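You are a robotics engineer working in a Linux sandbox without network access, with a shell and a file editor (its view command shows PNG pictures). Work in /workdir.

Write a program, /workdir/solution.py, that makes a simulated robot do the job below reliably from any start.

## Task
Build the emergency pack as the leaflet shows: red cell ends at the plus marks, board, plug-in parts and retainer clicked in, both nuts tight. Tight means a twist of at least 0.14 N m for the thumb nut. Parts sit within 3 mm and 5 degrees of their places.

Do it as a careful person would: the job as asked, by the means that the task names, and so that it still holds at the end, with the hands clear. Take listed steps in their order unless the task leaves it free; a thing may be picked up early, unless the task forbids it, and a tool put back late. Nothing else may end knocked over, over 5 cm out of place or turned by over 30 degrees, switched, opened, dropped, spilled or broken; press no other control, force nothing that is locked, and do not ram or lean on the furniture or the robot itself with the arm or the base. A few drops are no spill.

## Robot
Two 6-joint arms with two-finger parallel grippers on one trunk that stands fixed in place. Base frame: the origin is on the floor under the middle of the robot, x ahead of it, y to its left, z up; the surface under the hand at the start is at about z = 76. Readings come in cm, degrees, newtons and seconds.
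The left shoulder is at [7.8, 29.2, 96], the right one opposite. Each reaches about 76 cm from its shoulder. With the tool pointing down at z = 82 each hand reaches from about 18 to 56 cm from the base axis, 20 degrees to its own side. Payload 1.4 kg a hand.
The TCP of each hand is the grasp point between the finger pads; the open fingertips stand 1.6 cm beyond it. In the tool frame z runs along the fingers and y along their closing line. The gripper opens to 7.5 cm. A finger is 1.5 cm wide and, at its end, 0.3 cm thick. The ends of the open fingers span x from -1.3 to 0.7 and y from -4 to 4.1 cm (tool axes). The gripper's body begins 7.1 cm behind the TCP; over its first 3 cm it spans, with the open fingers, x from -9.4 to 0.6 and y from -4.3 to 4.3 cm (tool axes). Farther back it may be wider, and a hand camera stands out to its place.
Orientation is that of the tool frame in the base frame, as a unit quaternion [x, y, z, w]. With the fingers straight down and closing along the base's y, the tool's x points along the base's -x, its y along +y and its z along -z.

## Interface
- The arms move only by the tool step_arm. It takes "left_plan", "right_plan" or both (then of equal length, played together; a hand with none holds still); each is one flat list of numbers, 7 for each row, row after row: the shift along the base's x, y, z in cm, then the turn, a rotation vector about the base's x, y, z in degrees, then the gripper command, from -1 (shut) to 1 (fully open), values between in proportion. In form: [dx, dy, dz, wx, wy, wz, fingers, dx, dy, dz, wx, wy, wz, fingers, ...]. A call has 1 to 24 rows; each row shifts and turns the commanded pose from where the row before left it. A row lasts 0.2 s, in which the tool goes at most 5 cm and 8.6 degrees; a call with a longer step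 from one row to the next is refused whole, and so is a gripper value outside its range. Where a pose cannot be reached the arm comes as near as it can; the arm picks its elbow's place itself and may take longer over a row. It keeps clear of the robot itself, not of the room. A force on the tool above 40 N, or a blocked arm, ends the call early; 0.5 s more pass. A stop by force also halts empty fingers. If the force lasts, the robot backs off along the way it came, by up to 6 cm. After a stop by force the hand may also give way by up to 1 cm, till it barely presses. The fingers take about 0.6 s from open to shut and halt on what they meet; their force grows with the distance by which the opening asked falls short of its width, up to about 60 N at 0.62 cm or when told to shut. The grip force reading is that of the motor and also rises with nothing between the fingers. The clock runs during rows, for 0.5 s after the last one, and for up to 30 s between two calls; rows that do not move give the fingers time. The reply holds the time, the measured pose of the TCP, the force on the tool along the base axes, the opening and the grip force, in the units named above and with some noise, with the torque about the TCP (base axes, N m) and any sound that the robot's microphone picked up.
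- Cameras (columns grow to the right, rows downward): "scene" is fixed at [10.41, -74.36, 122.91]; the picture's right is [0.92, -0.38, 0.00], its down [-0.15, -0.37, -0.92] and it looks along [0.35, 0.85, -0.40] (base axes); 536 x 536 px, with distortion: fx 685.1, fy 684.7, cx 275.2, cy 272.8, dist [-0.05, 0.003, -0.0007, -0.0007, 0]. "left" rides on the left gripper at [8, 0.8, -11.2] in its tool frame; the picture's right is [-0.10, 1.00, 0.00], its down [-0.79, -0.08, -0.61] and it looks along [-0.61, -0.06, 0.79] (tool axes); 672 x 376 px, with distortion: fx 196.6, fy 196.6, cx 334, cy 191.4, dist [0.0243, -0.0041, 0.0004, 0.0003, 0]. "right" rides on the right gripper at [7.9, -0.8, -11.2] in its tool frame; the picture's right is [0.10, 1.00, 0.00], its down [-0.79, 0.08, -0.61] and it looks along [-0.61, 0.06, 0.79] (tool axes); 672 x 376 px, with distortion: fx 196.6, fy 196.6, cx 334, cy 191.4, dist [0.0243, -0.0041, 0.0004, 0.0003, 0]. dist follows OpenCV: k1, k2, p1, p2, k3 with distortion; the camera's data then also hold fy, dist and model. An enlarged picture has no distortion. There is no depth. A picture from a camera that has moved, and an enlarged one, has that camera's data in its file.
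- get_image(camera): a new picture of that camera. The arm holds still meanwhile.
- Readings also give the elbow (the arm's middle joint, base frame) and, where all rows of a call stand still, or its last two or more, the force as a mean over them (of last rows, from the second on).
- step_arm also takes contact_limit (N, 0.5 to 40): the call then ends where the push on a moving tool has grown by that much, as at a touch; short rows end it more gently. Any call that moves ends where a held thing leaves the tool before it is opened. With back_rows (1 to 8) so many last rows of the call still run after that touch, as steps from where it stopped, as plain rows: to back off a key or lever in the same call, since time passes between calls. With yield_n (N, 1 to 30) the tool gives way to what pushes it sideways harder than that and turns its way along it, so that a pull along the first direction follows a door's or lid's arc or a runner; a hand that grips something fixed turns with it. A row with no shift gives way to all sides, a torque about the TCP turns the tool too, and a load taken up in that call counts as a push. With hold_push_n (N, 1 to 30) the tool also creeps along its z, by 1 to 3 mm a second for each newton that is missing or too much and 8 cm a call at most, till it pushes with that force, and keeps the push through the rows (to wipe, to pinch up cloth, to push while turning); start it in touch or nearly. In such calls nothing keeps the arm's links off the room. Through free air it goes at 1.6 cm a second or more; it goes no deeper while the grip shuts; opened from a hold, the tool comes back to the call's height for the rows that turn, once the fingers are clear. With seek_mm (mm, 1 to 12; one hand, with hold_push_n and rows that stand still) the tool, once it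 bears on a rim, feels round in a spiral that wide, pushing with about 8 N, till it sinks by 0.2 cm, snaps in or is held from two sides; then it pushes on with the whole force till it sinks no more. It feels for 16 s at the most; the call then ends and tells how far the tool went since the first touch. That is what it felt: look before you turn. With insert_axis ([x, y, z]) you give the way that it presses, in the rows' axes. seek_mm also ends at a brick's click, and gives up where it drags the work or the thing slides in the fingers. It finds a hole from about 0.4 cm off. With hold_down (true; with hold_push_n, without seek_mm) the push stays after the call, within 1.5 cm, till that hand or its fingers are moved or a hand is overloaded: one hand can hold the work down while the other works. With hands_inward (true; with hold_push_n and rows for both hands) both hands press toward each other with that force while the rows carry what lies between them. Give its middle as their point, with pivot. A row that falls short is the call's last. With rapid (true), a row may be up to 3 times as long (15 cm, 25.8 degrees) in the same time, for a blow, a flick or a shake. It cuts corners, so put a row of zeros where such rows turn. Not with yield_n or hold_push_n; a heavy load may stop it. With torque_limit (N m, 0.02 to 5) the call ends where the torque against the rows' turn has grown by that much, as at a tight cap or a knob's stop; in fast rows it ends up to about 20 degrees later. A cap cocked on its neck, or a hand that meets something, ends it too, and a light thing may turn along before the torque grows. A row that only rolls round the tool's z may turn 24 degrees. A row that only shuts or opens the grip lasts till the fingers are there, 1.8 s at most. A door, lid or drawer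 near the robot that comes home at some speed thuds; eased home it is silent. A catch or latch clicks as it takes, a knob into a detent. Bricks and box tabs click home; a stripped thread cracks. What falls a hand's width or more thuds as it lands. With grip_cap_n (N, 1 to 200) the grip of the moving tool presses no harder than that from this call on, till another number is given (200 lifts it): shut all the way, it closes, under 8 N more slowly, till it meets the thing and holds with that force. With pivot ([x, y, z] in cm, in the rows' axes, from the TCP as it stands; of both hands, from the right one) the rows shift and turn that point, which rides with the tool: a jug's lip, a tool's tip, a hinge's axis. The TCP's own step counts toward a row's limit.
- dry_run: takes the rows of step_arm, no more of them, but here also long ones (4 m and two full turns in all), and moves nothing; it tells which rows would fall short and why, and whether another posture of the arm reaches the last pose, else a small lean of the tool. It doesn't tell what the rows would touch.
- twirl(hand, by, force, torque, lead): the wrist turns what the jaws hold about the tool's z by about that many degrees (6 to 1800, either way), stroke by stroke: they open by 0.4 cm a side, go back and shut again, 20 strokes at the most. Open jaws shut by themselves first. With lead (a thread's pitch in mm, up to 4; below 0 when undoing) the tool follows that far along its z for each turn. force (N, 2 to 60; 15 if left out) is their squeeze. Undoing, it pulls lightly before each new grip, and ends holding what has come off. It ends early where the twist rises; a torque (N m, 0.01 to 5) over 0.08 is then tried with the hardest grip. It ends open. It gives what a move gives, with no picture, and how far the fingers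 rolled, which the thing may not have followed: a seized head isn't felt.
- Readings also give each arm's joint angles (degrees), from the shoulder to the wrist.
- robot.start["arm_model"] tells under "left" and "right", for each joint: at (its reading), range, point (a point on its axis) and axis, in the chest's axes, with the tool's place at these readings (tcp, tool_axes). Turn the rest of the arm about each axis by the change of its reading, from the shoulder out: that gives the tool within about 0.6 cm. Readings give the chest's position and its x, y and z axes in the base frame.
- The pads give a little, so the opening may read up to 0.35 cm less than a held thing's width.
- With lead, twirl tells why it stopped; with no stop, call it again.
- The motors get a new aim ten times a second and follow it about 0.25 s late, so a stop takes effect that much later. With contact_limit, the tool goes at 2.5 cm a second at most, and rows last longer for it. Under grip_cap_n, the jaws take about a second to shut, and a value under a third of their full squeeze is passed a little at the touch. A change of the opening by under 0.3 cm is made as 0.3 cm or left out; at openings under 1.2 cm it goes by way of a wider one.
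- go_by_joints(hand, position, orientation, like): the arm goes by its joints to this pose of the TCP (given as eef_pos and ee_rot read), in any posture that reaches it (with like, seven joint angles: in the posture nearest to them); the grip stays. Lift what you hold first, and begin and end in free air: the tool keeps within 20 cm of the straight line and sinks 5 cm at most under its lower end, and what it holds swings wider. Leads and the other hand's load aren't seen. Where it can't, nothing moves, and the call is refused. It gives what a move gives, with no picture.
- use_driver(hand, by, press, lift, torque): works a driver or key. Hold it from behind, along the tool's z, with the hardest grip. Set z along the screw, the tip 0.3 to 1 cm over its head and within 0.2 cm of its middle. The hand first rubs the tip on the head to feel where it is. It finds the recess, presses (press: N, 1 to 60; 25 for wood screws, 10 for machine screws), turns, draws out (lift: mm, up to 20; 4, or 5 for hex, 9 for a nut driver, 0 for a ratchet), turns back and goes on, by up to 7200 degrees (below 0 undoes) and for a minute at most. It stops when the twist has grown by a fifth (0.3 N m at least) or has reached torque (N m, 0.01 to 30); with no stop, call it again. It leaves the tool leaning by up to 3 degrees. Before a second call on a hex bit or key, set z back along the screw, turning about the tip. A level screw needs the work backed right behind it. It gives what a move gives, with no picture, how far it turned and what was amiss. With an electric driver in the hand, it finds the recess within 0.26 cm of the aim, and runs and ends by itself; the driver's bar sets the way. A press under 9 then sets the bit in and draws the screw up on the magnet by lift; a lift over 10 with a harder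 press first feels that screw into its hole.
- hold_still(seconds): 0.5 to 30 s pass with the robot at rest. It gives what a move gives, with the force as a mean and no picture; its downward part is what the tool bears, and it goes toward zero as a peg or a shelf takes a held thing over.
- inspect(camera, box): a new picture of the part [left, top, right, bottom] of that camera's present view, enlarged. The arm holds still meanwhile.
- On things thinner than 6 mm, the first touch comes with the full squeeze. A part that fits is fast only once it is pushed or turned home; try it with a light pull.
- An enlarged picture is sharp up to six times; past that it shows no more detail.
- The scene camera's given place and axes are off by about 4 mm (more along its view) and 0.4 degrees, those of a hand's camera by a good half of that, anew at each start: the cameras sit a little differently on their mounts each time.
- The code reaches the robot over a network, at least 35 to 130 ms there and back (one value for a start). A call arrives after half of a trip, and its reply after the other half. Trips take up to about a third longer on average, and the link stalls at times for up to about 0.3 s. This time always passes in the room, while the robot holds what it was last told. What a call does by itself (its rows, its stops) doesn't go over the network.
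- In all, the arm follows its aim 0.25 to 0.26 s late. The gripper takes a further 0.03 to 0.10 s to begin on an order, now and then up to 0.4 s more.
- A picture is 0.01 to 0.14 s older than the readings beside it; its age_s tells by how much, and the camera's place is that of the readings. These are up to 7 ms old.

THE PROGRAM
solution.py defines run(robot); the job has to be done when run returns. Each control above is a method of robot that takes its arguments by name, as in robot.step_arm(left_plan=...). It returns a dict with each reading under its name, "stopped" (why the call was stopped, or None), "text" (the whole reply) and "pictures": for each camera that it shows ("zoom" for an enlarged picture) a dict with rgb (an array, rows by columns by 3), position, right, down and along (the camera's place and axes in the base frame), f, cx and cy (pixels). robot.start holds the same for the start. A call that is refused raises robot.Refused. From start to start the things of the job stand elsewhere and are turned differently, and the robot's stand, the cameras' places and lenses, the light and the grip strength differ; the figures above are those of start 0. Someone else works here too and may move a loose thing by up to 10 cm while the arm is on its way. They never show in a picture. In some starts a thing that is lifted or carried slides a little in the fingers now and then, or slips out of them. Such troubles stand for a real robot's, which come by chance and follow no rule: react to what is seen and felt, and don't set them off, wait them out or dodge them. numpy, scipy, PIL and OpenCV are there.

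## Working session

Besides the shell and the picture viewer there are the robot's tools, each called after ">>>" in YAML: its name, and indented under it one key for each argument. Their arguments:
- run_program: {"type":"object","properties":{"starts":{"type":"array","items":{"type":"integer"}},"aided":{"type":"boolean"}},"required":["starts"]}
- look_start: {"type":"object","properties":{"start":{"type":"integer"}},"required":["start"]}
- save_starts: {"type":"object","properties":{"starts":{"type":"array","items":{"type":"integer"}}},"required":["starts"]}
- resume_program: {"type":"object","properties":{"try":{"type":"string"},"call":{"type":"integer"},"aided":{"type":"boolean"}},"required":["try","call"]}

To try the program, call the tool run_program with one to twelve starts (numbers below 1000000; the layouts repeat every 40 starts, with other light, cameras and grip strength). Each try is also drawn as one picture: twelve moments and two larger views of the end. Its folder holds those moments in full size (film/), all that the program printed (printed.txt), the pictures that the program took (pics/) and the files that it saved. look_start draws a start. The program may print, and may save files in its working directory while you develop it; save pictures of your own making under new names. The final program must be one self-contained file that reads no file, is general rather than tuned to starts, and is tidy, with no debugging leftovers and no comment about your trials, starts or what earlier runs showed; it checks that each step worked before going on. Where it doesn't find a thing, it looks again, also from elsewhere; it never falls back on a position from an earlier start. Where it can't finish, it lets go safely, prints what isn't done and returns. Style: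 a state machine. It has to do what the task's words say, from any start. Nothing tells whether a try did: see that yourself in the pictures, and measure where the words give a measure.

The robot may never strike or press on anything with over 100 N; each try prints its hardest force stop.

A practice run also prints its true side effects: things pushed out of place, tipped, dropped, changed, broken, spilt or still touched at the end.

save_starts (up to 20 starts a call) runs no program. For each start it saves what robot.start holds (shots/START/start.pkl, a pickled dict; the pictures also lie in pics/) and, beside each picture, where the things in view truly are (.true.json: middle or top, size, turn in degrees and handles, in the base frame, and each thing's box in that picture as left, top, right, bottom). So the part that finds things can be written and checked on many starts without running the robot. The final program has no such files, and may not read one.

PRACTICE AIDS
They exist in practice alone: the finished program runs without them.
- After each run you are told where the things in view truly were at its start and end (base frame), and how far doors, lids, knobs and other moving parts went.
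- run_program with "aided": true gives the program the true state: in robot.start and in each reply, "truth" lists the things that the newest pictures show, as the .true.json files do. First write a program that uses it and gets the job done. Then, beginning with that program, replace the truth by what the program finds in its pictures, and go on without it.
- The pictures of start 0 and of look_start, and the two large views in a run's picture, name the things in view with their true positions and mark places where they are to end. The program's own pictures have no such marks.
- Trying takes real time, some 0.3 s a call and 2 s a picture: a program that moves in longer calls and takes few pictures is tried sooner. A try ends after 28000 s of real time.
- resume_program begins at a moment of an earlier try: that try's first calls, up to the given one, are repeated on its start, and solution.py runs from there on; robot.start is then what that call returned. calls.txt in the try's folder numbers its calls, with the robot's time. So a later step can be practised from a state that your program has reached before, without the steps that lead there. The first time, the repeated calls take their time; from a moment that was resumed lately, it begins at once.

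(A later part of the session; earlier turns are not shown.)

```bash
cd /workdir && cat src/d_vision.py src/e_arm.py
```

```text
# ------------------------------------------------------------------ vision

def fill(image, pixels, value):
    """Fill the outline of some pixels."""
    corners = np.round(np.clip(pixels, -30000, 30000) * 16).astype(np.int32)
    cv2.fillConvexPoly(image, cv2.convexHull(corners), float(value), cv2.LINE_8, 4)


class View:
    """A picture without distortion, with the pose of its camera (x right, y down, z ahead)."""

    def __init__(self, picture, camera):
        self.rgb = picture["rgb"]
        self.f, self.centre = float(picture["f"]), np.array([picture["cx"], picture["cy"]], float) - 0.5
        self.size = np.array(self.rgb.shape[1::-1])
        self.camera = camera
        self.smooth = cv2.GaussianBlur(self.rgb.astype(np.float32), (0, 0), 0.8)
        self.screens = []        # shapes in front of the scene: (shape, pose in the camera's frame, margin)
        self.own_screens = 0     # how many of them belong to the hand
        self.posture = None      # the arm's side, joint readings and play
        self.table = None        # the table's colour as this camera shows it
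        self._slopes, self._tints = {}, None

    def pixels(self, points):
        """Pixels of points given in the camera's frame."""
        return points[..., :2] / np.maximum(points[..., 2:], 0.1) * self.f + self.centre

    def project(self, points):
        return self.pixels(apply(inv(self.camera), points))

    def ray(self, pixels):
        flat = (np.asarray(pixels, float) - self.centre) / self.f
        return np.concatenate([flat, np.ones_like(flat[..., :1])], -1) @ self.camera[:3, :3].T

    def on_plane(self, pixels, z):
        ray, eye = self.ray(pixels), self.camera[:3, 3]
        return eye + ray * ((z - eye[2]) / np.minimum(ray[..., 2:], -1e-3))

    def within(self, pixels, border=3):
        return ((pixels > border) & (pixels < self.size - 1 - border)).all(-1)

    def screened(self, points):
        """Which points, in the camera's frame, lie behind the fingers or what they hold."""
        hidden = np.zeros(len(points), bool)
        for shape, T, margin in self.screens:
            back = inv(T)
            hidden |= shape.hides(apply(back, points), back[:3, 3], margin)
        return hidden

    def clear(self):
        """A mask of the pixels that the hand leaves free."""
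        mask = np.ones(self.rgb.shape[:2], np.uint8)
        for shape, T, _ in self.screens[:self.own_screens]:
            for corners, _ in shape.solids:
                fill(mask, self.pixels(apply(T, corners)), 0)
        return cv2.erode(mask, np.ones((5, 5), np.uint8))

    def scale(self, point):
        """Pixels to the centimetre at a point."""
        return self.f / max(apply(inv(self.camera), point)[2], 1.0)

    def tints(self):
        """Lightness, warmth (red against blue) and greenness, as logarithms of the ratios to the table's."""
        if self._tints is None:
            red, green, blue = np.log((self.smooth + 8) / np.float32(self.table + 8)).transpose(2, 0, 1)
            self._tints = (red + green + blue) / 3, red - blue, green - (red + blue) / 2
        return self._tints

    def colours(self, pixels):
        pixels = np.asarray(pixels, np.float32)
        grid = pixels.reshape(-1, pixels.shape[-2], 2) if pixels.ndim > 2 else pixels.reshape(-1, 1, 2)
        found = cv2.remap(self.smooth, grid, None, cv2.INTER_LINEAR, borderMode=cv2.BORDER_REPLICATE)
        return found.reshape(pixels.shape[:-1] + (3,))

    def slopes(self, slack):
        """For eight directions, how much of an edge lies within about `slack` pixels (0 to 1)."""
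        slack = max(1, int(round(slack)))
        if slack not in self._slopes:
            level = self.smooth.mean(2) + 25.0
            gx, gy = (cv2.Sobel(self.smooth, cv2.CV_32F, *d, ksize=3) / 8 for d in ((1, 0), (0, 1)))
            xx, xy, yy = (gx * gx).mean(2), (gx * gy).mean(2), (gy * gy).mean(2)
            strength = np.sqrt(xx + yy) / level
            strength = strength ** 2 / (strength ** 2 + EDGE_CONTRAST ** 2)
            direction = 0.5 * np.arctan2(2 * xy, xx - yy)
            disc = cv2.getStructuringElement(cv2.MORPH_ELLIPSE, (slack // 2 * 2 + 1,) * 2)
            maps = []
            for k in range(8):
                along = strength * np.cos(direction - k * math.pi / 8) ** 8
                maps.append(cv2.GaussianBlur(cv2.dilate(along.astype(np.float32), disc), (0, 0), 0.5 * slack))
            self._slopes[slack] = np.array(maps)
        return self._slopes[slack]


EDGE_CONTRAST = 0.015
EDGE_BLUR = 3.5


def visible_edges(shape, T, view, spacing=6.0, most=900):
    """Points on the edges of a shape at pose T that the view shows, about `spacing` pixels apart."""
    M = inv(view.camera) @ T
    eye = inv(M)[:3, 3]
    distance = np.linalg.norm(shape.corners() - eye, axis=1)
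    index, fraction = shape.samples(eye, spacing * 0.5 * (distance.min() + distance.mean()) / view.f)
    points = shape.points(index, fraction)[0]
    seen = apply(M, points)
    keep = np.flatnonzero((seen[:, 2] > 1) & view.within(view.pixels(seen)))
    keep = keep[::1 + len(keep) // (2 * most)]
    keep = keep[~shape.hides(points[keep], eye)]
    keep = keep[~view.screened(seen[keep])]
    return index[keep], fraction[keep]


def distinct(pixels, normals, ranks, spacing):
    """Which edge points have no stronger edge running so close that the two blur into one."""
    first, second = cKDTree(pixels).query_pairs(0.6 * spacing + EDGE_BLUR, output_type="ndarray").T
    apart = pixels[second] - pixels[first]
    across = np.abs((apart * normals[first]).sum(1))
    merged = (np.abs((normals[first] * normals[second]).sum(1)) > 0.9) & (across < EDGE_BLUR)
    merged &= np.linalg.norm(apart, axis=1) ** 2 - across ** 2 < (0.6 * spacing) ** 2
    keep = np.ones(len(pixels), bool)
    keep[first[merged & (ranks[first] < ranks[second] - 0.1)]] = False
    keep[second[merged & (ranks[second] < ranks[first] - 0.1)]] = False
    return keep


def edge_points(shape, T, view, spacing=6.0, most=900):
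    """The distinct edge points of a shape, with their pixels and normals in the view."""
    index, fraction = visible_edges(shape, T, view, spacing, most)
    points, directions = shape.points(index, fraction)
    pixels, normals = edge_pixels(points, directions, T, view)
    keep = distinct(pixels, normals, shape.ranks(index, apply(inv(T), view.camera[:3, 3])), spacing)
    return points[keep], pixels[keep], normals[keep]


def edge_pixels(points, directions, T, view):
    """Pixels of edge points, and the normals of their edges in the picture."""
    M = inv(view.camera) @ T
    pixels = view.pixels(apply(M, points))
    along = view.pixels(apply(M, points + 0.01 * directions)) - pixels
    along /= np.linalg.norm(along, axis=1)[:, None] + 1e-9
    return pixels, np.column_stack([-along[:, 1], along[:, 0]])


def edge_candidates(view, pixels, normals, reach):
    """Offsets along the normals at which the picture has an edge, and their weights."""
    steps = np.arange(-reach - 2, reach + 3, dtype=float)
    tangents = np.column_stack([normals[:, 1], -normals[:, 0]])
    line = pixels[:, None] + steps[None, :, None] * normals[:, None]
    rows = [view.colours(line + k * tangents[:, None]) for k in (-1.5, 0, 1.5)]
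    profile = sum(rows) / 3
    across = np.sqrt(((profile[:, 2:] - profile[:, :-2]) ** 2).mean(2)) / 2
    lengthwise = np.sqrt(((rows[2] - rows[0])[:, 1:-1] ** 2).mean(2)) / 3
    before, here, after = across[:, :-2], across[:, 1:-1], across[:, 2:]
    peak = (here >= before) & (here > after) & (lengthwise[:, 1:-1] < 0.6 * here)
    offsets = steps[2:-2] + 0.5 * (before - after) / np.minimum(before - 2 * here + after, -1e-6) * peak
    strength = here / (profile[:, 2:-2].mean(2) + 25.0)
    return offsets, peak * strength ** 2 / (strength ** 2 + EDGE_CONTRAST ** 2)


def nudge(T, step):
    """A pose moved by a shift and a turn in its own axes."""
    return T @ pose(step[:3], rot(step[3:]))


class Fit:
    """A pose found in pictures, the share of the edges that agree, and its information matrix."""

    def __init__(self, T, support=0.0, information=None, count=0):
        self.pose, self.support, self.information, self.count = T, support, information, count


def fit_edges(shape, T, views, spread, reaches=(8, 4, 3), prior=None):
    """Refine a pose till the shape's edges lie on those of the views.

    `spread` tells how far, along and about its own axes, it may lie from `prior`.
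    """
    prior = T if prior is None else prior
    stiffness = np.diag(1.0 / np.square(spread)) if np.ndim(spread) == 1 else np.linalg.inv(spread)
    result = Fit(T, information=stiffness)
    for reach in reaches:
        found = []
        for view in views:
            points, pixels, normals = edge_points(shape, T, view)
            if len(points) >= 6:
                found.append((view, points, pixels, normals) + edge_candidates(view, pixels, normals, reach))
        if not found:
            return result
        for width in (0.6 * reach, 0.45 * reach, 0.33 * reach, 0.25 * reach):
            width = max(width, 0.8)
            off = inv(prior) @ T
            H, g = stiffness.copy(), -stiffness @ np.append(off[:3, 3], rotvec(off))
            agree = []
            for view, points, pixels, normals, offsets, weights in found:
                M = inv(view.camera) @ T
                seen = apply(M, points)
                errors = offsets - ((view.pixels(seen) - pixels) * normals).sum(1)[:, None]
                merit = weights / (1 + (errors / width) ** 2) ** 2
                best = np.arange(len(points)), merit.argmax(1)
                error, weight = errors[best], merit[best]
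                pull = np.column_stack([normals, -(normals * seen[:, :2]).sum(1) / seen[:, 2]])
                pull = (pull * view.f / seen[:, 2:]) @ M[:3, :3]
                J = np.hstack([pull, np.radians(np.cross(points, pull))])
                weight = weight * min(0.5, 60.0 / len(points))
                H += J.T @ (J * weight[:, None])
                g += J.T @ (weight * error)
                agree.append(weights[best] * np.exp(-0.5 * (error / 1.5) ** 2))
            T = nudge(T, np.linalg.solve(H, g))
        agree = np.concatenate(agree)
        result = Fit(T, float(agree.mean()), H, len(agree))
    return result


def search_edges(shape, poses, view, reach, slack=3.0, keep=3, axes=(X, Y)):
    """The best of the given poses, with their scores; each is tried with shifts of up to `reach` along two axes."""
    maps = view.slopes(slack)
    ranked = []
    for T in poses:
        points, pixels, normals = edge_points(shape, T, view, 8.0, 200)
        if len(points) < 6:
            continue
        bins = np.round(np.arctan2(normals[:, 1], normals[:, 0]) * 8 / math.pi).astype(int) % 8
        placed = apply(T, points)
        first, second = (view.project(placed + 0.1 * axis) * 10 - pixels * 10 for axis in axes)
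        step = max(0.9 * slack / np.median(np.maximum(np.hypot(*first.T), np.hypot(*second.T))), reach / 30)
        line = np.arange(-math.ceil(reach / step), math.ceil(reach / step) + 1) * step
        shifts = grid(line, line)
        shifts = shifts[np.hypot(*shifts.T) <= reach + step / 2]
        at = pixels + shifts[:, :1, None] * first + shifts[:, 1:, None] * second
        u, v = (np.clip(at[..., k] + 0.5, 0, view.size[k] - 1).astype(np.int32) for k in (0, 1))
        scores = maps[bins, v, u].mean(1)
        best = scores.argmax()
        ranked.append((float(scores[best]), shifted(T, shifts[best] @ np.array(axes))))
    ranked.sort(key=lambda item: -item[0])
    return ranked[:keep]


def across_sight(view, point):
    """Two axes square to the line of sight to a point."""
    sight = unit(point - view.camera[:3, 3])
    first = unit(np.cross(view.camera[:3, 1], sight))
    return first, np.cross(sight, first)


def spread_about(T, centre, shifts, turns, axes=np.eye(3)):
    """Covariance, in the own axes of pose T, of shifts along given axes and turns about them at `centre`."""
    R = T[:3, :3]
    J = np.zeros((6, 6))
    J[:3, :3] = J[3:, 3:] = R.T @ axes
    J[:3, 3:] = R.T @ np.radians(np.cross(axes.T, T[:3, 3] - centre)).T
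    return J @ np.diag(np.square(np.append(shifts * np.ones(3), turns * np.ones(3)))) @ J.T


# -------------------------------------------------------------------- arms

class Trouble(Exception):
    """A step did not work out."""


PLAY = np.array([0.1, 0.0, 0.0, 0.0, 0.08, 0.0])
FULL_OPENING = 7.5


class Kinematics:
    """What lies between an arm's readings and its true pose: offsets, sag and the camera's seat."""

    USUAL = np.array([0, 0, 0, 0, 0, 0, 0, 0.03, 0.08, 0.7, 0.3, 0, 0, 0, 0, 0, 0, 0], float)
    SPREAD = np.array([1, 1.5, 1.5, 2.5, 2.5, 4, 1e-3, 0.06, 0.12, 0.35, 0.7, 1e-3, 0.02, 0.04, 0.08, 0.2, 0.2, 0.2])

    def __init__(self, side):
        self.side, self.seat, self.errors = side, camera_mount(side), self.USUAL.copy()

    @property
    def mount(self):
        return nudge(self.seat, self.errors[12:])

    def drift(self, q, play):
        return self.errors[:6] + self.errors[6:12] * gravity_torques(self.side, q) - play

    def tool(self, q, play):
        return forward(self.side, q + self.drift(q, play))

    def reading(self, T, play):
        """The joint readings at which the tool truly has pose T."""
        true = inverse(self.side, T)
        return true - self.drift(true - self.drift(true, play), play)


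class Arm:
    """One arm with its hand and camera. Poses given to it and by it are true ones."""

    def __init__(self, robot, side):
        self.robot, self.side = robot, side
        self.kinematics = Kinematics(side)
        self.q, self.play = None, np.zeros(6)
        self.note(robot.start)
        self.grip = self.opening
        self.load = None         # the thing in the hand
        self.table_colour = None
        lens = robot.start["pictures"][side]
        self.focus, self.image_centre = float(lens["f"]), np.array([lens["cx"], lens["cy"]], float)
        self.image_size = np.array(lens["rgb"].shape[1::-1], float)

    def note(self, reply):
        self.read = pose(reply[self.side + "_eef_pos"], Rotation.from_quat(reply[self.side + "_ee_rot"]).as_matrix())
        q = inverse(self.side, self.read)
        if self.q is not None:
            self.play = np.clip(self.play + q - self.q, -PLAY, PLAY)
        self.q = q
        self.opening = reply[self.side + "_opening"]
        self.force = np.array(reply.get(self.side + "_mean force", reply[self.side + "_force"]))
        return reply

    @property
    def pose(self):
        return self.kinematics.tool(self.q, self.play)

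    @property
    def camera(self):
        return self.pose @ self.kinematics.mount

    @property
    def command(self):
        return float(np.clip(2 * self.grip / FULL_OPENING - 1, -1, 1))

    def reading_for(self, T):
        q = self.kinematics.reading(T, self.play)
        if np.isnan(q).any():
            raise Trouble("a pose lies out of reach")
        change = q - self.q
        return q + np.where(np.abs(change) > 0.3 * PLAY, np.sign(change) * PLAY - self.play, 0)

    def rows(self, rows, **options):
        """Play rows of shift and turn with the present grip, till they end or are stopped."""
        for first in range(0, len(rows), 24):
            plan = [float(v) for row in rows[first:first + 24] for v in (*row, self.command)]
            reply = self.note(self.robot.step_arm(**{self.side + "_plan": plan}, **options))
            if reply["stopped"]:
                break
        return reply

    def way(self, angles, step=4.0, turn=8.0):
        """The poses, at most `step` and `turn` apart, on the way through these joint readings."""
        poses, q = [self.read], self.q
        for goal in angles:
            probes = [forward(self.side, q + (goal - q) * f) for f in np.linspace(0, 1, 9)]
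            lengths = np.linalg.norm([gap(a, b) for a, b in zip(probes, probes[1:])], axis=2)
            count = max(1, math.ceil(8 * (lengths / [step, turn]).max()))
            poses += [forward(self.side, q + (goal - q) * k / count) for k in range(1, count + 1)]
            q = goal
        return poses

    def can_follow(self, poses):
        """Whether the robot expects to get through these poses."""
        poses = [poses[k] for k in np.linspace(0, len(poses) - 1, min(len(poses), 25)).round().astype(int)]
        plan = [float(v) for a, b in zip(poses, poses[1:]) for v in (*np.concatenate(gap(a, b)), self.command)]
        try:
            reply = self.robot.dry_run(**{self.side + "_plan": plan})
        except self.robot.Refused:
            return False
        return not any("fall short" in key for key in reply)

    def follow(self, poses, **options):
        return self.rows([np.concatenate(gap(a, b)) for a, b in zip(poses, poses[1:])], **options)

    def line(self, T, step=1.5, turn=6.0, **options):
        """Go straight to a pose."""
        shift, twist = gap(self.read, forward(self.side, self.reading_for(T)))
        count = max(1, math.ceil(np.linalg.norm(shift) / step), math.ceil(np.linalg.norm(twist) / turn))
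        return self.rows([np.append(shift, twist) / count] * count, **options)

    def settle(self, T, within=0.05, tries=4):
        """Go straight to a pose and take up what the soft joints leave over."""
        for _ in range(tries):
            shift, twist = gap(self.pose, T)
            if np.linalg.norm(shift) < within and np.linalg.norm(twist) < 10 * within:
                break
            self.line(T)

    def fingers(self, opening, **options):
        self.grip = opening
        return self.rows([np.zeros(6)], **options)

    def rest(self, seconds=0.5):
        return self.note(self.robot.hold_still(seconds=seconds))

    def picture(self, box):
        """An enlarged picture of a part of the hand camera's view."""
        reply = self.robot.inspect(camera=self.side, box=[int(round(v)) for v in box])
        view = View(reply["pictures"]["zoom"], self.camera)
        view.posture, view.table, view.own_screens = (self.side, self.q, self.play), self.table_colour, 2
        tool = inv(self.kinematics.mount)
        view.screens = [(fingers_shape(self.opening), tool, 0.08), (GRIPPER_BODY, tool, 0.2)]
        return view

    def look(self, points, margin=0.5, most=6.0):
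        """A picture, enlarged as far as it still shows these points."""
        seen = apply(inv(self.camera), np.reshape(points, (-1, 3)))
        depth = np.maximum(seen[:, 2:], 3.0)
        pixels, pad = seen[:, :2] / depth * self.focus + self.image_centre, margin / depth * self.focus
        low, high = np.clip([(pixels - pad).min(0), (pixels + pad).max(0)], 0, self.image_size)
        size = self.image_size * np.clip(((high - low) / self.image_size).max(), 1 / most, 1)
        corner = np.clip((low + high - size) / 2, 0, self.image_size - size)
        return self.picture([*corner, *(corner + size)])
```

```bash
cd /workdir && cat src/g_planning.py src/h_calibration.py
```

```text
# ---------------------------------------------------------------- planning

CHART_LOW, CHART_CELLS, CHART_STEP = np.array([0.0, -75.0]), (1000, 1500), 0.1
TRUNK_X, TRUNK_Y = 15.0, 45.0
NEVER = 1e6
TRANSFER_COST = 3.0


def chart_cells(points):
    cells = ((points[..., :2] - CHART_LOW) / CHART_STEP + 0.5).astype(np.int32)
    return np.clip(cells[..., 0], 0, CHART_CELLS[0] - 1), np.clip(cells[..., 1], 0, CHART_CELLS[1] - 1)


def paint(chart, points, value):
    """Fill the outline of some points on a chart of the table."""
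    fill(chart, (points[:, 1::-1] - CHART_LOW[::-1]) / CHART_STEP, value)


class Ground:
    """The heights of all that stands on the table, and the free room between."""

    def __init__(self, solids, table, reserved=None):
        self.heights = np.full(CHART_CELLS, TABLE_Z, np.float32)
        for corners in sorted(solids, key=lambda c: c[:, 2].max()):
            paint(self.heights, corners, corners[:, 2].max())
        paint(self.heights, rectangle(0, TRUNK_X, -TRUNK_Y, TRUNK_Y, 0), 130.0)
        self.near, self.wide = (cv2.dilate(self.heights, np.ones((k, k), np.uint8)) for k in (7, 21))
        free = ((self.heights <= TABLE_Z) & table).astype(np.uint8)
        if reserved is not None:
            paint(free, reserved, 0)
        self.room = cv2.distanceTransform(free, cv2.DIST_L2, 5) * CHART_STEP

    @staticmethod
    def above(chart, points):
        """The least height of each set of points over a chart."""
        return (points[..., 2] - chart[chart_cells(points)]).min(-1)

    def hand_cost(self, tools, widths, spare=0.22):
        """What speaks against each of these tool poses for a grip: NEVER where the hand would touch."""
        costs = np.zeros(len(tools))
        for first in range(0, len(tools), 4000):
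            part = slice(first, first + 4000)
            T = tools[part].astype(np.float32)
            body = carried(T, BODY_POINTS.astype(np.float32))
            over = self.above(self.wide, body)
            tight = self.above(self.heights, carried(T, place_fingers(widths[part], spare + 0.05).astype(np.float32)))
            loose = self.above(self.near, carried(T, place_fingers(widths[part], spare + 0.3).astype(np.float32)))
            costs[part] = (NEVER * ((tight < 0.07) | (over < 0.4)) + 1.5 * (loose < 0.07) + np.maximum(1.2 - over, 0)
                           + 0.3 * np.maximum(21 - np.minimum(body[..., 0].min(1), T[:, 0, 3] - 2), 0))
        return costs


def reach_cost(arm, tools):
    """What speaks against each of these tool poses for an arm: NEVER where it can't get there and back up."""
    raised = tools.copy()
    raised[:, 2, 3] += 2.5
    room = np.full(len(tools), 99.0)
    for T in (tools, raised):
        q = inverse(arm.side, T) - arm.kinematics.errors[:6]
        room = np.minimum(room, np.nan_to_num(np.minimum(q - JOINT_LOW, JOINT_HIGH - q).min(-1), nan=-99.0))
    return NEVER * (room < 2.5) + (np.maximum(16 - room, 0) / 10) ** 2


def grip_costs(arms, ground, tools, widths, most_lean=57.0):
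    """The cost of each tool pose for each arm."""
    lean = np.degrees(np.arccos(np.clip(-tools[:, 2, 2], -1, 1)))
    costs = np.full((len(arms), len(tools)), NEVER)
    tried = np.flatnonzero((lean < most_lean) & (np.abs(tools[:, 2, 1]) < 0.45))
    reach = np.array([reach_cost(arm, tools[tried]) for arm in arms])
    reached = reach.min(0) < NEVER
    tried = tried[reached]
    costs[:, tried] = (reach[:, reached] + ground.hand_cost(tools[tried], widths[tried])
                       + 1.5 * (lean[tried] / most_lean) ** 4 + 0.01 * lean[tried] + 4 * np.abs(tools[tried, 2, 1]))
    return costs


def radius_cost(side, places, best=38.0):
    radius = np.linalg.norm(places[..., :2] - arm_base(side)[:2], axis=-1)
    return (np.maximum(radius - best, 0) / 5) ** 2 + (np.maximum(28 - radius, 0) / 4) ** 2


def free_places(thing, ground):
    """Poses in which a thing could be put down, for either arm or for both, and their costs."""
    kind, spots = thing.kind, grid(np.arange(22, 62, 2.0), np.arange(-56, 57, 2.0))
    left, right = (radius_cost(side, spots) for side in SIDE)
    detour = 0.02 * np.linalg.norm(spots - thing.middle[:2], axis=1) + 0.4 * np.maximum(27 - spots[:, 0], 0)
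    poses, costs = [], []
    for rest, yaw in itertools.product(kind.rests, range(0, 360, 30)):
        R = rz(yaw) @ rest
        room = ground.room[chart_cells(spots[:, None] + ((kind.hull - kind.centre) @ R.T)[:, :2])].min(1)
        cost = NEVER * (room < 1.2) + 0.25 * np.maximum(7 - room, 0) + np.maximum(2.5 - room, 0) + detour
        chosen = set()
        for reach in (left, right, 0.5 * (left + right)):
            best = (cost + reach).argmin()
            chosen |= {best, (cost + reach + NEVER * (np.linalg.norm(spots - spots[best], axis=1) < 9)).argmin()}
        poses += [kind.lying(R, spots[k]) for k in chosen if cost[k] < NEVER]
        costs += [0.5 * cost[k] for k in chosen if cost[k] < NEVER]
    return np.array(poses).reshape(-1, 4, 4), np.array(costs)


class Plan:
    """The cheapest way to bring a thing to one of its goals, if need be by putting it down in between."""

    def __init__(self, thing, arms, ground, goals, goal_lean):
        self.thing, self.arms, self.ground = thing, arms, ground
        self.grasps, self.widths, self.grasp_costs = thing.kind.grasps()
        self.places, self.place_costs = free_places(thing, ground)
        self.goal_lean = goal_lean
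        if goals is None:
            self.values, self.goals = self.place_costs, np.empty((0, 4, 4))
            self.to_go = (self.costs(self.places) + self.values[:, None, None]).min(0, initial=NEVER)
            return
        self.goals = np.array(goals)
        self.to_go = self.costs(self.goals, goal_lean).min(0)
        between = self.costs(self.places)
        for _ in range(3):
            again = (between + self.to_go + self.grasp_costs).min((1, 2), initial=NEVER)
            self.values = again + self.place_costs + TRANSFER_COST
            self.to_go = np.minimum(self.to_go, (between + self.values[:, None, None]).min(0, initial=NEVER))

    def costs(self, places, most_lean=57.0):
        """Costs by place, arm and grasp."""
        tools = (places[:, None] @ self.grasps).reshape(-1, 4, 4)
        costs = grip_costs(self.arms, self.ground, tools, np.tile(self.widths, len(places)), most_lean)
        return costs.reshape(len(self.arms), len(places), len(self.grasps)).transpose(1, 0, 2)

    def picks(self):
        """Ways to pick the thing up where it lies, best first: cost, arm, tool pose and width."""
        here = self.thing.kind.squared(self.thing.pose)
        costs = self.costs(here[None])[0] + self.grasp_costs + self.to_go
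        order = zip(*np.unravel_index(np.argsort(costs, axis=None), costs.shape))
        return [(costs[a, k], self.arms[a], here @ self.grasps[k], self.widths[k])
                for a, k in order if costs[a, k] < NEVER]

    def destinations(self, arm):
        """Where to take the thing as it sits in this hand, best first: cost, pose, and whether it is a goal."""
        kind, held = self.thing.kind, self.thing.in_hand
        spun = inv(held) @ kind.squared(held, Y)
        found = []
        for places, values, lean, final in ((self.goals, 0.0, self.goal_lean + 5, True),
                                            (self.places @ inv(spun), self.values, 60.0, False)):
            tools = places @ inv(held)
            costs = grip_costs([arm], self.ground, tools, np.full(len(tools), arm.opening), lean)[0] + values
            found += [(cost, place, final) for cost, place in zip(costs, places) if cost < NEVER]
        return sorted(found, key=lambda item: item[0])


def raised_reading(arm, T, height):
    """Joint readings for a pose raised by `height`, or for the nearest that the arm can take."""
    inward = np.append(unit(arm_base(arm.side)[:2] - T[:2, 3]), 0)
    for back in np.arange(0, 20, 0.5):
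        q = arm.kinematics.reading(shifted(T, height * Z + back * inward), arm.play)
        if not np.isnan(q).any() and q[2] > JOINT_LOW[2] + 1:
            return np.clip(q, JOINT_LOW + 1, JOINT_HIGH - 1)
    raise Trouble("a pose lies out of reach")


def find_route(arm, ground, goal):
    """Joint readings that lead up, across and down to a tool pose, clear of all on the table."""
    points = [BODY_POINTS, place_fingers(max(arm.opening, arm.grip), 0)[::3]]
    if arm.load is not None:
        points.append(apply(arm.load.in_hand, arm.load.kind.hull))
    points = np.vstack(points)
    start = arm.pose
    least = [max(1.2 - ground.above(ground.wide, apply(T, points)), 0) for T in (start, goal)]
    for extra in (0, 1.5, 3, 5, 8, 11, 15):
        level = max(start[2, 3] + least[0], goal[2, 3] + least[1]) if extra > 3 else 0
        legs = []
        for T, need in zip((start, goal), least):
            height = min(max(need, level - T[2, 3]) + extra, 22.0)
            legs.append([raised_reading(arm, T, h) for h in np.linspace(0, height, 1 + math.ceil(height / 2.5))])
        first, last = legs[0][-1], legs[1][-1]
        steps = np.linspace(0, 1, 3 + int(np.abs(last - first).max() / 1.5))
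        tools = np.array([arm.kinematics.tool(first + (last - first) * f, arm.play) for f in steps])
        if ground.above(ground.wide, carried(tools, points)).min() > 1.0:
            yield legs[0][1:] + legs[1][:0:-1] + [arm.reading_for(goal)]


# ------------------------------------------------------------- calibration

SIGHT_NOISE = np.diag(np.square([0.03, 0.03, 0.03, 0.12, 0.08, 0.08]))


def find_seat(view, opening):
    """The pose of a hand's camera in its tool frame, from a picture of the fingers; None if they don't show."""
    shape, screens = fingers_shape(opening), view.screens
    view.screens, tool = [], view.camera @ screens[0][1]
    _, start = search_edges(shape, [tool], view, 0.9, 5, 1, across_sight(view, tool[:3, 3]))[0]
    fit = fit_edges(shape, start, [view], [0.2] * 3 + [0.25] * 3, (10, 8, 5, 3), tool)
    view.screens = screens
    return inv(fit.pose) @ view.camera if fit.support > 0.7 else None


class Calibration:
    """Finds both arms' errors from pictures of things that lie flat on the table."""

    def __init__(self, kinematics):
        self.kinematics = kinematics
        self.marks = {}          # name: pose
        self.sightings = {}      # (view, name): pose in the camera's frame, weights
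        self.covariance = None

    def camera(self, posture):
        side, q, play = posture
        return self.kinematics[side].tool(q, play) @ self.kinematics[side].mount

    def slopes(self, posture, name, T):
        """How the pose at which a mark appears changes, in its own axes, with all the unknowns."""
        side, q, play = posture
        kinematics = self.kinematics[side]
        points, axes, tool = arm_frames(side, q + kinematics.drift(q, play))
        camera, R = tool @ kinematics.mount, T[:3, :3]
        points, axes = np.vstack([points, [camera[:3, 3]] * 3]), np.vstack([axes, camera[:3, :3].T])
        turns = np.hstack([np.radians(np.cross(axes, T[:3, 3] - points)) @ R, axes @ R]).T
        J = np.zeros((6, 36 + 3 * len(self.marks)))
        first, mark = 18 * list(SIDE).index(side), 36 + 3 * list(self.marks).index(name)
        J[:, first:first + 18] = np.hstack([turns[:, :6], turns[:, :6] * gravity_torques(side, q),
                                            np.vstack([R.T @ camera[:3, :3], np.zeros((3, 3))]), turns[:, 6:]])
        J[[0, 1, 5], [mark, mark + 1, mark + 2]] = -1
        return J

    def add(self, view, name, fit):
        self.marks.setdefault(name, pose([*fit.pose[:2, 3], TABLE_Z], rz(heading(fit.pose[:, 0]))))
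        weights = np.linalg.cholesky(np.linalg.inv(np.linalg.inv(fit.information) + SIGHT_NOISE)).T
        self.sightings[view, name] = inv(view.camera) @ fit.pose, weights

    def solve(self):
        """Fit the errors and the marks to the sightings; tells how far each sighting stays off, in sigmas."""
        stiffness = np.concatenate([Kinematics.SPREAD, Kinematics.SPREAD, np.full(3 * len(self.marks), 50.0)]) ** -2
        for tolerance in (300, 50, 15, 6, 4, 4):
            H = np.diag(stiffness)
            g = -stiffness * np.concatenate([self.kinematics[side].errors - Kinematics.USUAL for side in SIDE]
                                            + [np.zeros(3 * len(self.marks))])
            misses = {}
            for (view, name), (seen, weights) in self.sightings.items():
                T = self.camera(view.posture) @ seen
                off = inv(self.marks[name]) @ T
                J, error = weights @ self.slopes(view.posture, name, T), weights @ np.append(off[:3, 3], rotvec(off))
                misses[view, name] = np.linalg.norm(error)
                trust = 1 / (1 + (misses[view, name] / tolerance) ** 2)
                H += trust * J.T @ J
                g -= trust * J.T @ error
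            self.covariance = np.linalg.inv(H)
            step = self.covariance @ g
            for k, side in enumerate(SIDE):
                self.kinematics[side].errors = self.kinematics[side].errors + step[18 * k:18 * k + 18]
            for name, (x, y, turn) in zip(self.marks, step[36:].reshape(-1, 3)):
                self.marks[name] = self.marks[name] @ pose([x, y, 0], rz(turn))
        return misses

    def doubt(self, posture, name):
        """Covariance of the pose at which a mark will appear in this posture."""
        J = self.slopes(posture, name, self.marks[name])
        return J @ self.covariance @ J.T + SIGHT_NOISE

    def sight(self, view, name):
        """Look for a mark where it is expected, and keep the sighting if it is a good one."""
        view.camera = self.camera(view.posture)
        self.sightings.pop((view, name), None)
        shape, T = SHAPES[name], self.marks[name]
        if share_in_view(shape, T, view) < 0.7:
            return False
        doubt = 4 * self.doubt(view.posture, name)
        reach = 1.5 * math.sqrt(doubt[0, 0] + doubt[1, 1]) + 0.1
        starts = search_edges(shape, [T], view, min(reach, 3.0), 3, 1)
        fit = max((fit_edges(shape, start, [view], doubt, (8, 5, 3), T) for start in [T] + [s for _, s in starts]),
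                  key=lambda found: found.support)
        fit = fit_edges(shape, fit.pose, [view], [1, 1, 1, 4, 4, 4], (3, 3))
        if fit.support > 0.6:
            self.add(view, name, fit)
        return fit.support > 0.6


def share_in_view(shape, T, view):
    """How much of the span of a shape the picture shows, clear of the hand."""
    corners = shape.corners()
    points = apply(inv(view.camera) @ T, grid(*np.linspace(corners.min(0), corners.max(0), 4).T))
    return np.mean((points[:, 2] > 1) & view.within(view.pixels(points)) & ~view.screened(points))
```

```bash
cd /workdir && cat src/i_colours.py src/j_bench.py
```

```text
# ----------------------------------------------------------------- colours

def table_colour(views):
    """The usual colour of the table in one camera's pictures."""
    points = grid(np.arange(34, 60.0), np.arange(-36, 36.0), [TABLE_Z])
    found = []
    for view in views:
        seen = apply(inv(view.camera), points)
        shown = (seen[:, 2] > 1) & view.within(view.pixels(seen)) & ~view.screened(seen)
        found.append(view.colours(view.pixels(seen))[shown])
    return np.median(np.vstack(found), 0)


def ramp(values, low, high):
    return np.clip((values - low) / (high - low), 0, 1)


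# Hue, its tolerance, and the least saturation.
HUES = {"green": (95, 22, 0.3), "red": (-25, 7, 0.6), "brown": (-10, 4.5, 0.4), "orange": (1, 6, 0.6),
        "gold": (18, 7, 0.5), "blue": (186, 20, 0.4)}


def likeness(view, colour, scale):
    """How well each pixel fits a colour, from 0 to 1; `scale` is in pixels to the centimetre."""
    light, warmth, green = view.tints()
    saturation = np.hypot(warmth, 1.15 * green)
    if colour in HUES:
        hue, tolerance, least = HUES[colour]
        off = np.abs(wrap(np.degrees(np.arctan2(1.15 * green, warmth)) - hue))
        return ramp(saturation, 0.4 * least, least) * ramp(off, 1.7 * tolerance, tolerance)
    if colour == "white":
        return ramp(light + 2 * warmth, 0.2, 0.45) * ramp(saturation, 0.5, 0.35) * ramp(warmth, 0.02, 0.08)
    tone = light + 2 * warmth if colour == "grey" else light
    small = cv2.resize(tone, None, fx=2 / scale, fy=2 / scale, interpolation=cv2.INTER_AREA)
    around = cv2.medianBlur(np.clip(128 + 100 * small, 0, 255).astype(np.uint8), 13 if colour == "grey" else 25)
    tone = tone - (cv2.resize(around, tone.shape[::-1]).astype(np.float32) - 128) / 100
    return (ramp(tone, 0.08, 0.25) if colour == "grey" else ramp(tone, -0.25, -0.55)) * ramp(saturation, 0.35, 0.2)


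def top_view(views, z):
    """The plane at height z as if seen from far above: each spot has the median of its colours in the views."""
    picture = {"rgb": np.zeros((340, 540, 3), np.uint8), "f": 8000.0, "cx": 270.0, "cy": 170.0}
    camera = pose([52, 0, z + 2000], np.column_stack([-Y, -X, -Z]))
    points = View(picture, camera).on_plane(grid(range(340), range(540))[:, ::-1], z).astype(np.float32)
    layers = np.full((len(views), 340, 540, 3), 255, np.uint8)
    counts = np.zeros((340, 540), int)
    grey = np.full(3, 110.0)
    for layer, view in zip(layers, views):
        seen = apply(inv(view.camera).astype(np.float32), points).reshape(340, 540, 3)
        pixels = view.pixels(seen).astype(np.float32)
        shown = (cv2.remap(view.clear(), pixels, None, cv2.INTER_NEAREST) > 0) & (seen[..., 2] > 1)
        shown &= view.camera[2, 3] - z > 0.4 * np.linalg.norm(seen, axis=2)
        colours = (cv2.remap(view.rgb, pixels, None, cv2.INTER_LINEAR)[shown] + 8.0) * (grey + 8) / (view.table + 8) - 8
        layer[shown] = np.clip(colours, 0, 254)
        counts += shown
    layers.sort(axis=0, kind="stable")
    middle = sum(np.take_along_axis(layers, k[None, :, :, None], 0)[0] / 2
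                 for k in (np.maximum(counts - 1, 0) // 2, np.minimum(counts // 2, len(views) - 1)))
    picture["rgb"] = np.where(counts[..., None] > 0, middle, grey).astype(np.uint8)
    top = View(picture, camera)
    top.table = grey
    return top


def best_match(top, values, boxes, headings):
    """Score and pose at which weighted boxes (x0, x1, y0, y1, weight) gather the most of a top view's values."""
    values = cv2.resize(np.float32(values), None, fx=0.5, fy=0.5, interpolation=cv2.INTER_AREA)
    half = math.ceil(2 * max(np.hypot(max(np.abs(box[:2])), max(np.abs(box[2:4]))) for box in boxes))
    best = (-math.inf, None)
    for angle in headings:
        kernel = np.zeros((2 * half + 1,) * 2, np.float32)
        for *sides, weight in boxes:
            mask = np.zeros_like(kernel)
            fill(mask, half - 2 * (rectangle(*sides, 0) @ rz(angle).T)[:, 1::-1], 1)
            kernel += weight * mask / mask.sum()
        _, score, _, pixel = cv2.minMaxLoc(cv2.filter2D(values, -1, kernel, borderType=cv2.BORDER_CONSTANT))
        if score > best[0]:
            best = (score, pose([*top.on_plane(2 * np.array(pixel) + 0.5, TABLE_Z)[:2], TABLE_Z], rz(angle)))
    return best


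def find_leaflet(top):
    """The middle of the leaflet's foot, with x pointing away from the reader; None if it doesn't show."""
    boxes = [(0, 2.5, -21, 21, 0.5), (0, 9, -20, 20, 0.5), (-2.5, 0, -21, 21, -0.6),
             (0, 2, 21, 25, -0.2), (0, 2, -25, -21, -0.2)]
    score, T = best_match(top, likeness(top, "white", 4), boxes, np.arange(-60, 61, 1.5))
    return T if score > 0.45 else None


def white_bars(view):
    """The case and the cover, as far as a picture shows them whole: names and rough poses."""
    light, warmth, green = view.tints()
    white = ((light > 0.1) & (warmth > 0.05) & (light + warmth > 0.3)) | (green > 0.1)
    white = cv2.morphologyEx(white.astype(np.uint8), cv2.MORPH_CLOSE, np.ones((3, 3), np.uint8))
    for outline in cv2.findContours(white, cv2.RETR_EXTERNAL, cv2.CHAIN_APPROX_SIMPLE)[0]:
        if cv2.contourArea(outline) < 600 or not view.within(outline[:, 0], 1).all():
            continue
        rim = view.on_plane(outline[:, 0], TABLE_Z + 1.3)[:, :2]
        middle, (length, width), angle = cv2.minAreaRect(rim.astype(np.float32))
        if length < width:
            length, width, angle = width, length, angle + 90
        if not (23 < length < 36 and 4.5 < width < 12):
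            continue
        inside = cv2.fillConvexPoly(np.zeros_like(white), cv2.convexHull(outline), 1) > 0
        for name, marked, least in (("cover", green > 0.1, 0.04), ("case", (warmth > 0.3) & (green < -0.08), 0.003)):
            if (marked & inside).sum() > least * inside.sum():
                mark = np.median(view.on_plane(np.argwhere(marked & inside)[:, ::-1], TABLE_Z + 1.3), 0)
                ahead = (mark[:2] - middle) @ rz(angle)[:2, 0] > 0
                yield name, pose([*middle, TABLE_Z], rz(angle + 180 * ahead))
                break


def find_table(top, inside):
    """A chart of the table's top: between its near edge, where that shows, and round the points `inside`."""
    outline = [inside]
    slope = cv2.Sobel(top.smooth, cv2.CV_32F, 0, 1, ksize=3)
    strength = ramp(np.abs(slope).max(2) / 8, 1.0, 5.0)
    across = np.linspace(inside[:, 1].min(), inside[:, 1].max(), 200)
    lines = grid(np.arange(TRUNK_X, inside[:, 0].min() + 4, 0.25), np.arange(-0.12, 0.12, 0.005))
    lines = lines[(lines[:, :1] + lines[:, 1:] * inside[:, 1] < inside[:, 0] - 0.3).all(1)]
    if len(lines):
        points = np.stack(np.broadcast_arrays(lines[:, :1] + lines[:, 1:] * across, across, TABLE_Z), -1)
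        scores = cv2.remap(strength, top.project(points).astype(np.float32), None, cv2.INTER_LINEAR).mean(1)
        edges = np.flatnonzero(scores > max(0.55, 0.85 * scores.max()))
        if len(edges):
            outline.append(points[edges[-1], [0, -1]] + 0.5 * X)
    chart = np.zeros(CHART_CELLS, np.uint8)
    paint(chart, np.vstack(outline), 1)
    return chart > 0


def paints(name):
    """The coloured patches of a kind of thing, the foremost last: a colour, and the corners of a solid or a face."""
    solids = [corners for corners, _ in SHAPES[name].solids]
    if name == "cell":
        return list(zip(("green", "red"), solids))
    if name == "board":
        frames = [(PART_COLOURS[part], rectangle(x - 0.86, x + 0.86, -half_y - 0.72, half_y + 0.72, 0.2))
                  for part, (x, _, half_y) in PLUGS.items() if part != "lamp"]
        return [("green", solids[0])] + frames + [("gold", solids[2])]
    if name == "cover":
        return [("white", solids[0]), ("green", rectangle(-10.5, 4.45, 0.67, 2.3, 2.6))]
    if name == "case":
        return [("white", corners) for corners in solids[:5]]
    return [(PART_COLOURS[name], corners) for corners in solids if name in PART_COLOURS]


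PART_COLOURS = {"selector": "blue", "fuse": "brown", "mains": "orange", "lamp": "grey", "button": "gold",
                "nut": "gold", "retainer": "black"}
PAINTS = {name: paints(name) for name in SHAPES}


class Silhouette:
    """Compares the coloured patches of a kind of thing, at trial poses, with a picture."""

    def __init__(self, view, kind, place):
        self.view, self.kind = view, kind
        scale = view.scale(place)
        self.shrink = min(1.0, 25 / math.sqrt(kind.radius) / scale)
        self.scale = scale * self.shrink
        self.colours = list(dict.fromkeys(colour for colour, _ in PAINTS[kind.name]))
        self.maps = [cv2.resize((2 * likeness(view, colour, scale) - 1) * view.clear(), None, fx=self.shrink,
                                fy=self.shrink, interpolation=cv2.INTER_AREA) for colour in self.colours]

    def match(self, T, reach=0.0):
        """The area that agrees less that which doesn't, the whole area, and the pose slid by up to `reach`."""
        patches = [(self.view.project(apply(T, corners)) + 0.5) * self.shrink - 0.5
                   for _, corners in PAINTS[self.kind.name]]
        low, high = np.floor(np.vstack(patches).min(0)), np.ceil(np.vstack(patches).max(0))
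        size, slide = np.minimum(high - low + 1, 600).astype(int), int(reach * self.scale)
        labels = np.zeros(size[::-1], np.uint8)
        for (colour, _), pixels in zip(PAINTS[self.kind.name], patches):
            fill(labels, pixels - low, 1 + self.colours.index(colour))
        move = np.column_stack([np.eye(2), slide - low])
        total = sum(cv2.matchTemplate(cv2.warpAffine(values, move, tuple(map(int, size + 2 * slide))),
                                      np.float32(labels == k + 1), cv2.TM_CCORR) for k, values in enumerate(self.maps))
        _, best, _, step = cv2.minMaxLoc(total)
        middle = apply(T, self.kind.centre)
        there = self.view.on_plane(self.view.project(middle) + (np.array(step) - slide) / self.shrink, middle[2])
        area = self.scale ** -2
        return best * area, max(np.count_nonzero(labels), 1) * area, shifted(T, there - middle) if slide else T


class Guess:
    """A pose that a thing may have, and how well the pictures so far bear it out."""

    def __init__(self, kind, T, spread):
        self.kind, self.pose, self.spread = kind, T, spread
        self.supports, self.agreed, self.areas = [], [], []

    def refine(self, view, silhouette, reach):
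        """Fit it to one more picture."""
        shape, middle = self.kind.shape, apply(self.pose, self.kind.centre)
        spread = self.spread + spread_about(self.pose, middle, 0.1, 0.5)
        starts = [self.pose] + [T for _, T in search_edges(shape, [self.pose], view, reach, 3, 1,
                                                           across_sight(view, middle))]
        fit = max((fit_edges(shape, T, [view], spread, (9, 6, 4, 3), self.pose) for T in starts),
                  key=lambda found: found.support)
        self.pose, self.spread = fit.pose, np.linalg.inv(fit.information)
        agreed, area, _ = silhouette.match(fit.pose) if silhouette else (1.0, 1.0, None)
        self.supports.append(fit.support)
        self.agreed.append(agreed)
        self.areas.append(area)
        return self

    def merit(self, area=0.0):
        """Up to 1; `area` is how much of the thing's colour there is to explain."""
        return 0.5 * np.mean(self.supports) + 0.5 * sum(self.agreed) / max(sum(self.areas), area)


def first_guesses(view, kind, place, floor, reach=2.0):
    """The poses in which a thing of this kind near `place` would look most like the picture."""
    silhouette = Silhouette(view, kind, place) if PAINTS[kind.name] else None
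    poses = []
    for lie in kind.lies:
        upright = lie[2, 2] ** 2 > 0.5
        span = 1 if upright and kind.name == "nut" else 360 / len(kind.turns) if upright else 360
        poses += [kind.lying(rz(a) @ lie, place, floor) for a in np.arange(0, span, min(12, 40 / kind.radius))]
    if silhouette:
        ranked = sorted(((score, T) for score, _, T in (silhouette.match(T, reach) for T in poses)),
                        key=lambda item: -item[0])
    else:
        ranked = search_edges(kind.shape, poses, view, reach, 5, len(poses))
    chosen = []
    for _, T in ranked:
        if len(chosen) < 3 + len(kind.lies) and all(kind.turn_between(T, other) > 17 for other in chosen):
            chosen.append(T)
    lean = 1.0 if kind.name in ("rest", "block") else 12.0
    return [Guess(kind, T, spread_about(T, apply(T, kind.centre), [1, 1, 0.04 * lean], [lean, lean, 12]))
            .refine(view, silhouette, 0.3) for T in chosen]


def ranked_guesses(guesses):
    area = max(sum(guess.agreed) for guess in guesses)
    return sorted(((guess.merit(area), guess) for guess in guesses), key=lambda item: -item[0])


def likely_places(tops, kind, allowed):
    """Where the top views show the colour of this kind of thing, the likeliest place first."""
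    if not PAINTS[kind.name]:
        light, warmth, green = tops[0].tints()
        values = np.clip(-30 * green - 2 * light, -1, 2) * (np.hypot(warmth, green) < 0.15)
        (x, y, _), edge = kind.corners.max(0), 1.5
        inner, outer = x * y, (x + edge) * (y + edge)
        boxes = [(-x, x, -y, y, outer / (outer - inner)), (-x - edge, x + edge, -y - edge, y + edge, -outer / (outer - inner))]
        return [best_match(tops[0], values * allowed, boxes, range(0, 180, 5))[1][:3, 3]]
    colour, blur = PAINTS[kind.name][0][0], 4 * min(0.3 * kind.radius, 2.5)
    maps = np.array([cv2.GaussianBlur(likeness(top, colour, 4) * np.float32(allowed), (0, 0), blur) for top in tops])
    values, places = maps.max(0), []
    while len(places) < 6:
        _, best, _, pixel = cv2.minMaxLoc(values)
        if best < 0.07:
            break
        top = tops[maps[:, pixel[1], pixel[0]].argmax()]
        places.append(top.on_plane(pixel, top.camera[2, 3] - 2000))
        cv2.circle(values, pixel, int(4 * kind.radius + 3), 0, -1)
    return places


# ------------------------------------------------------------------- bench

LEAFLET_HALF, LEAFLET_LEAN, LEAFLET_TOP, LEAFLET_DEPTH = 21.0, 13.4, 26.5, 19.3


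class Bench:
    """What is known about the table and the things on it."""

    def __init__(self):
        self.things = all_things()
        self.case = self.things["case"]
        self.leaflet, self.leaflet_doubt = None, 4.0
        self.table = np.zeros(CHART_CELLS, bool)

    def placed(self, without=()):
        return [thing for thing in self.things.values()
                if thing.pose is not None and thing.in_hand is None and thing not in without]

    def leaflet_solids(self):
        grow = self.leaflet_doubt
        for step in np.arange(0, LEAFLET_LEAN, 0.5):
            height = LEAFLET_TOP * (step + 0.5) / LEAFLET_LEAN
            yield apply(self.leaflet, rectangle(step - grow, LEAFLET_DEPTH + grow, -LEAFLET_HALF - grow,
                                                LEAFLET_HALF + grow, height))

    def ground(self, without=(), reserved=None):
        """The heights of all but some things. While one is lost, a layer over the whole table stands for it."""
        solids = [apply(thing.pose, corners) for thing in self.placed(without) for corners, _ in thing.kind.shape.solids]
        if self.leaflet is not None:
            solids += self.leaflet_solids()
        if any(thing.pose is None and not thing.missing for thing in self.things.values()):
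            solids.append(rectangle(0, 100, -75, 75, TABLE_Z + 3))
        return Ground(solids, self.table, reserved)

    def screen(self, view, points, without):
        """Tell a view which other things may hide these points."""
        eye, middle = view.camera[:3, 3], points.mean(0)
        view.screens = view.screens[:view.own_screens]
        for thing in self.placed(without):
            others = apply(thing.pose, thing.kind.hull)
            beside = np.linalg.norm(np.cross(others - eye, unit(middle - eye)), axis=1).min()
            if beside < np.linalg.norm(points - middle, axis=1).max() + 1:
                view.screens.append((thing.kind.shape, inv(view.camera) @ thing.pose, -0.03))

    def open_ground(self, top, kind, everywhere=False):
        """A mask of the places in a top view where a lost thing of this kind may be."""
        mask = np.zeros(top.rgb.shape[:2], np.uint8)
        fill(mask, top.project(rectangle(TRUNK_X, 84, -62, 62, TABLE_Z)), 1)
        fill(mask, top.project(apply(self.leaflet, np.vstack([rectangle(-0.3, 0, -21.5, 21.5, 0),
                                                              rectangle(39, 40, -35, 35, 0)]))), 0)
        for thing in self.placed():
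            fixture = thing.name in ("rest", "block") and kind.name not in ("rest", "block")
            if thing.kind is kind or not (everywhere or fixture):
                corners = apply(thing.pose, thing.kind.hull)
                fill(mask, top.project((corners[:, None] + circle(0, 0, 0.6, 0, 8)).reshape(-1, 3)), 0)
        return mask

    def floor(self, place):
        """The height of the table, or of the flat thing on it, at a place."""
        for name, height in (("block", 0.6), ("rest", 0.4)):
            thing = self.things[name]
            if thing.pose is not None and (np.abs(apply(inv(thing.pose), place)) < thing.kind.corners.max(0))[:2].all():
                return TABLE_Z + height
        return TABLE_Z

    def settled(self, kind, T, within=0.2):
        """A measured pose, made to lie flat on its floor where it nearly does."""
        T = kind.squared(T)
        middle = apply(T, kind.centre)
        lie = max(kind.lies, key=lambda lie: lie[2] @ T[2, :3])
        R = T[:3, :3] @ lie.T
        flat = kind.lying(rz(heading([R[0, 0] + R[1, 1], R[1, 0] - R[0, 1]])) @ lie, middle, self.floor(middle))
        level = angle_between(lie[2], T[2, :3]) < 3.5 and abs(apply(flat, kind.centre)[2] - middle[2]) < within
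        return flat if level else T


VIEW_TURNS = grid(range(-100, 101, 25), (-30, -15, 0, 15, 30, 45), (-22, 0, 22))
VIEW_AXES = np.array([tool_down(yaw, lean) @ rx(tilt) for yaw, lean, tilt in VIEW_TURNS])
SHUT_HAND = np.vstack([BODY_POINTS, place_fingers(0.3, 0)[::6]])


def viewpoints(arm, ground, points, distances=(18, 23, 29, 36, 45), clearance=3.0):
    """Tool poses from which the hand's camera shows these points, with the ways it then looks and the costs."""
    target, mount = points.mean(0), arm.kinematics.mount
    axes = np.repeat(rz(heading(target - arm_base(arm.side))) @ VIEW_AXES, len(distances), 0)
    distance = np.tile(distances, len(VIEW_AXES))
    sights = axes @ mount[:3, :3] @ unit([0, -0.42, 1])
    tools = np.tile(np.eye(4), (len(axes), 1, 1))
    tools[:, :3, :3], tools[:, :3, 3] = axes, target - sights * distance[:, None] - axes @ mount[:3, 3]
    costs = reach_cost(arm, tools) + 0.09 * distance + 5 * (1 + sights[:, 2])
    hand = carried(tools, SHUT_HAND)
    costs += NEVER * (ground.above(ground.wide, hand) < clearance) + 0.5 * np.maximum(21 - hand[..., 0].min(1), 0)
    cameras = tools @ mount
    seen = (points - cameras[:, None, :3, 3]) @ cameras[:, :3, :3]
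    u, v = (seen[..., :2] / np.maximum(seen[..., 2:], 0.1)).transpose(2, 0, 1)
    costs += 8 * ((np.abs(u) > 1.5) | (v < -0.9) | (v > np.minimum(np.abs(u) * 1.4, 0.55) - 0.13)).mean(1)
    rays = target - sights[:, None] * np.linspace(1, 16, 30)[:, None]
    costs += 4 * (ground.above(ground.heights, rays) < 0) * (target[2] > ground.heights[chart_cells(target)])
    costs += np.nan_to_num(np.abs(inverse(arm.side, tools) - arm.q).max(1)) / 90
    usable = np.flatnonzero(costs < NEVER)
    return tools[usable], sights[usable], costs[usable]
```

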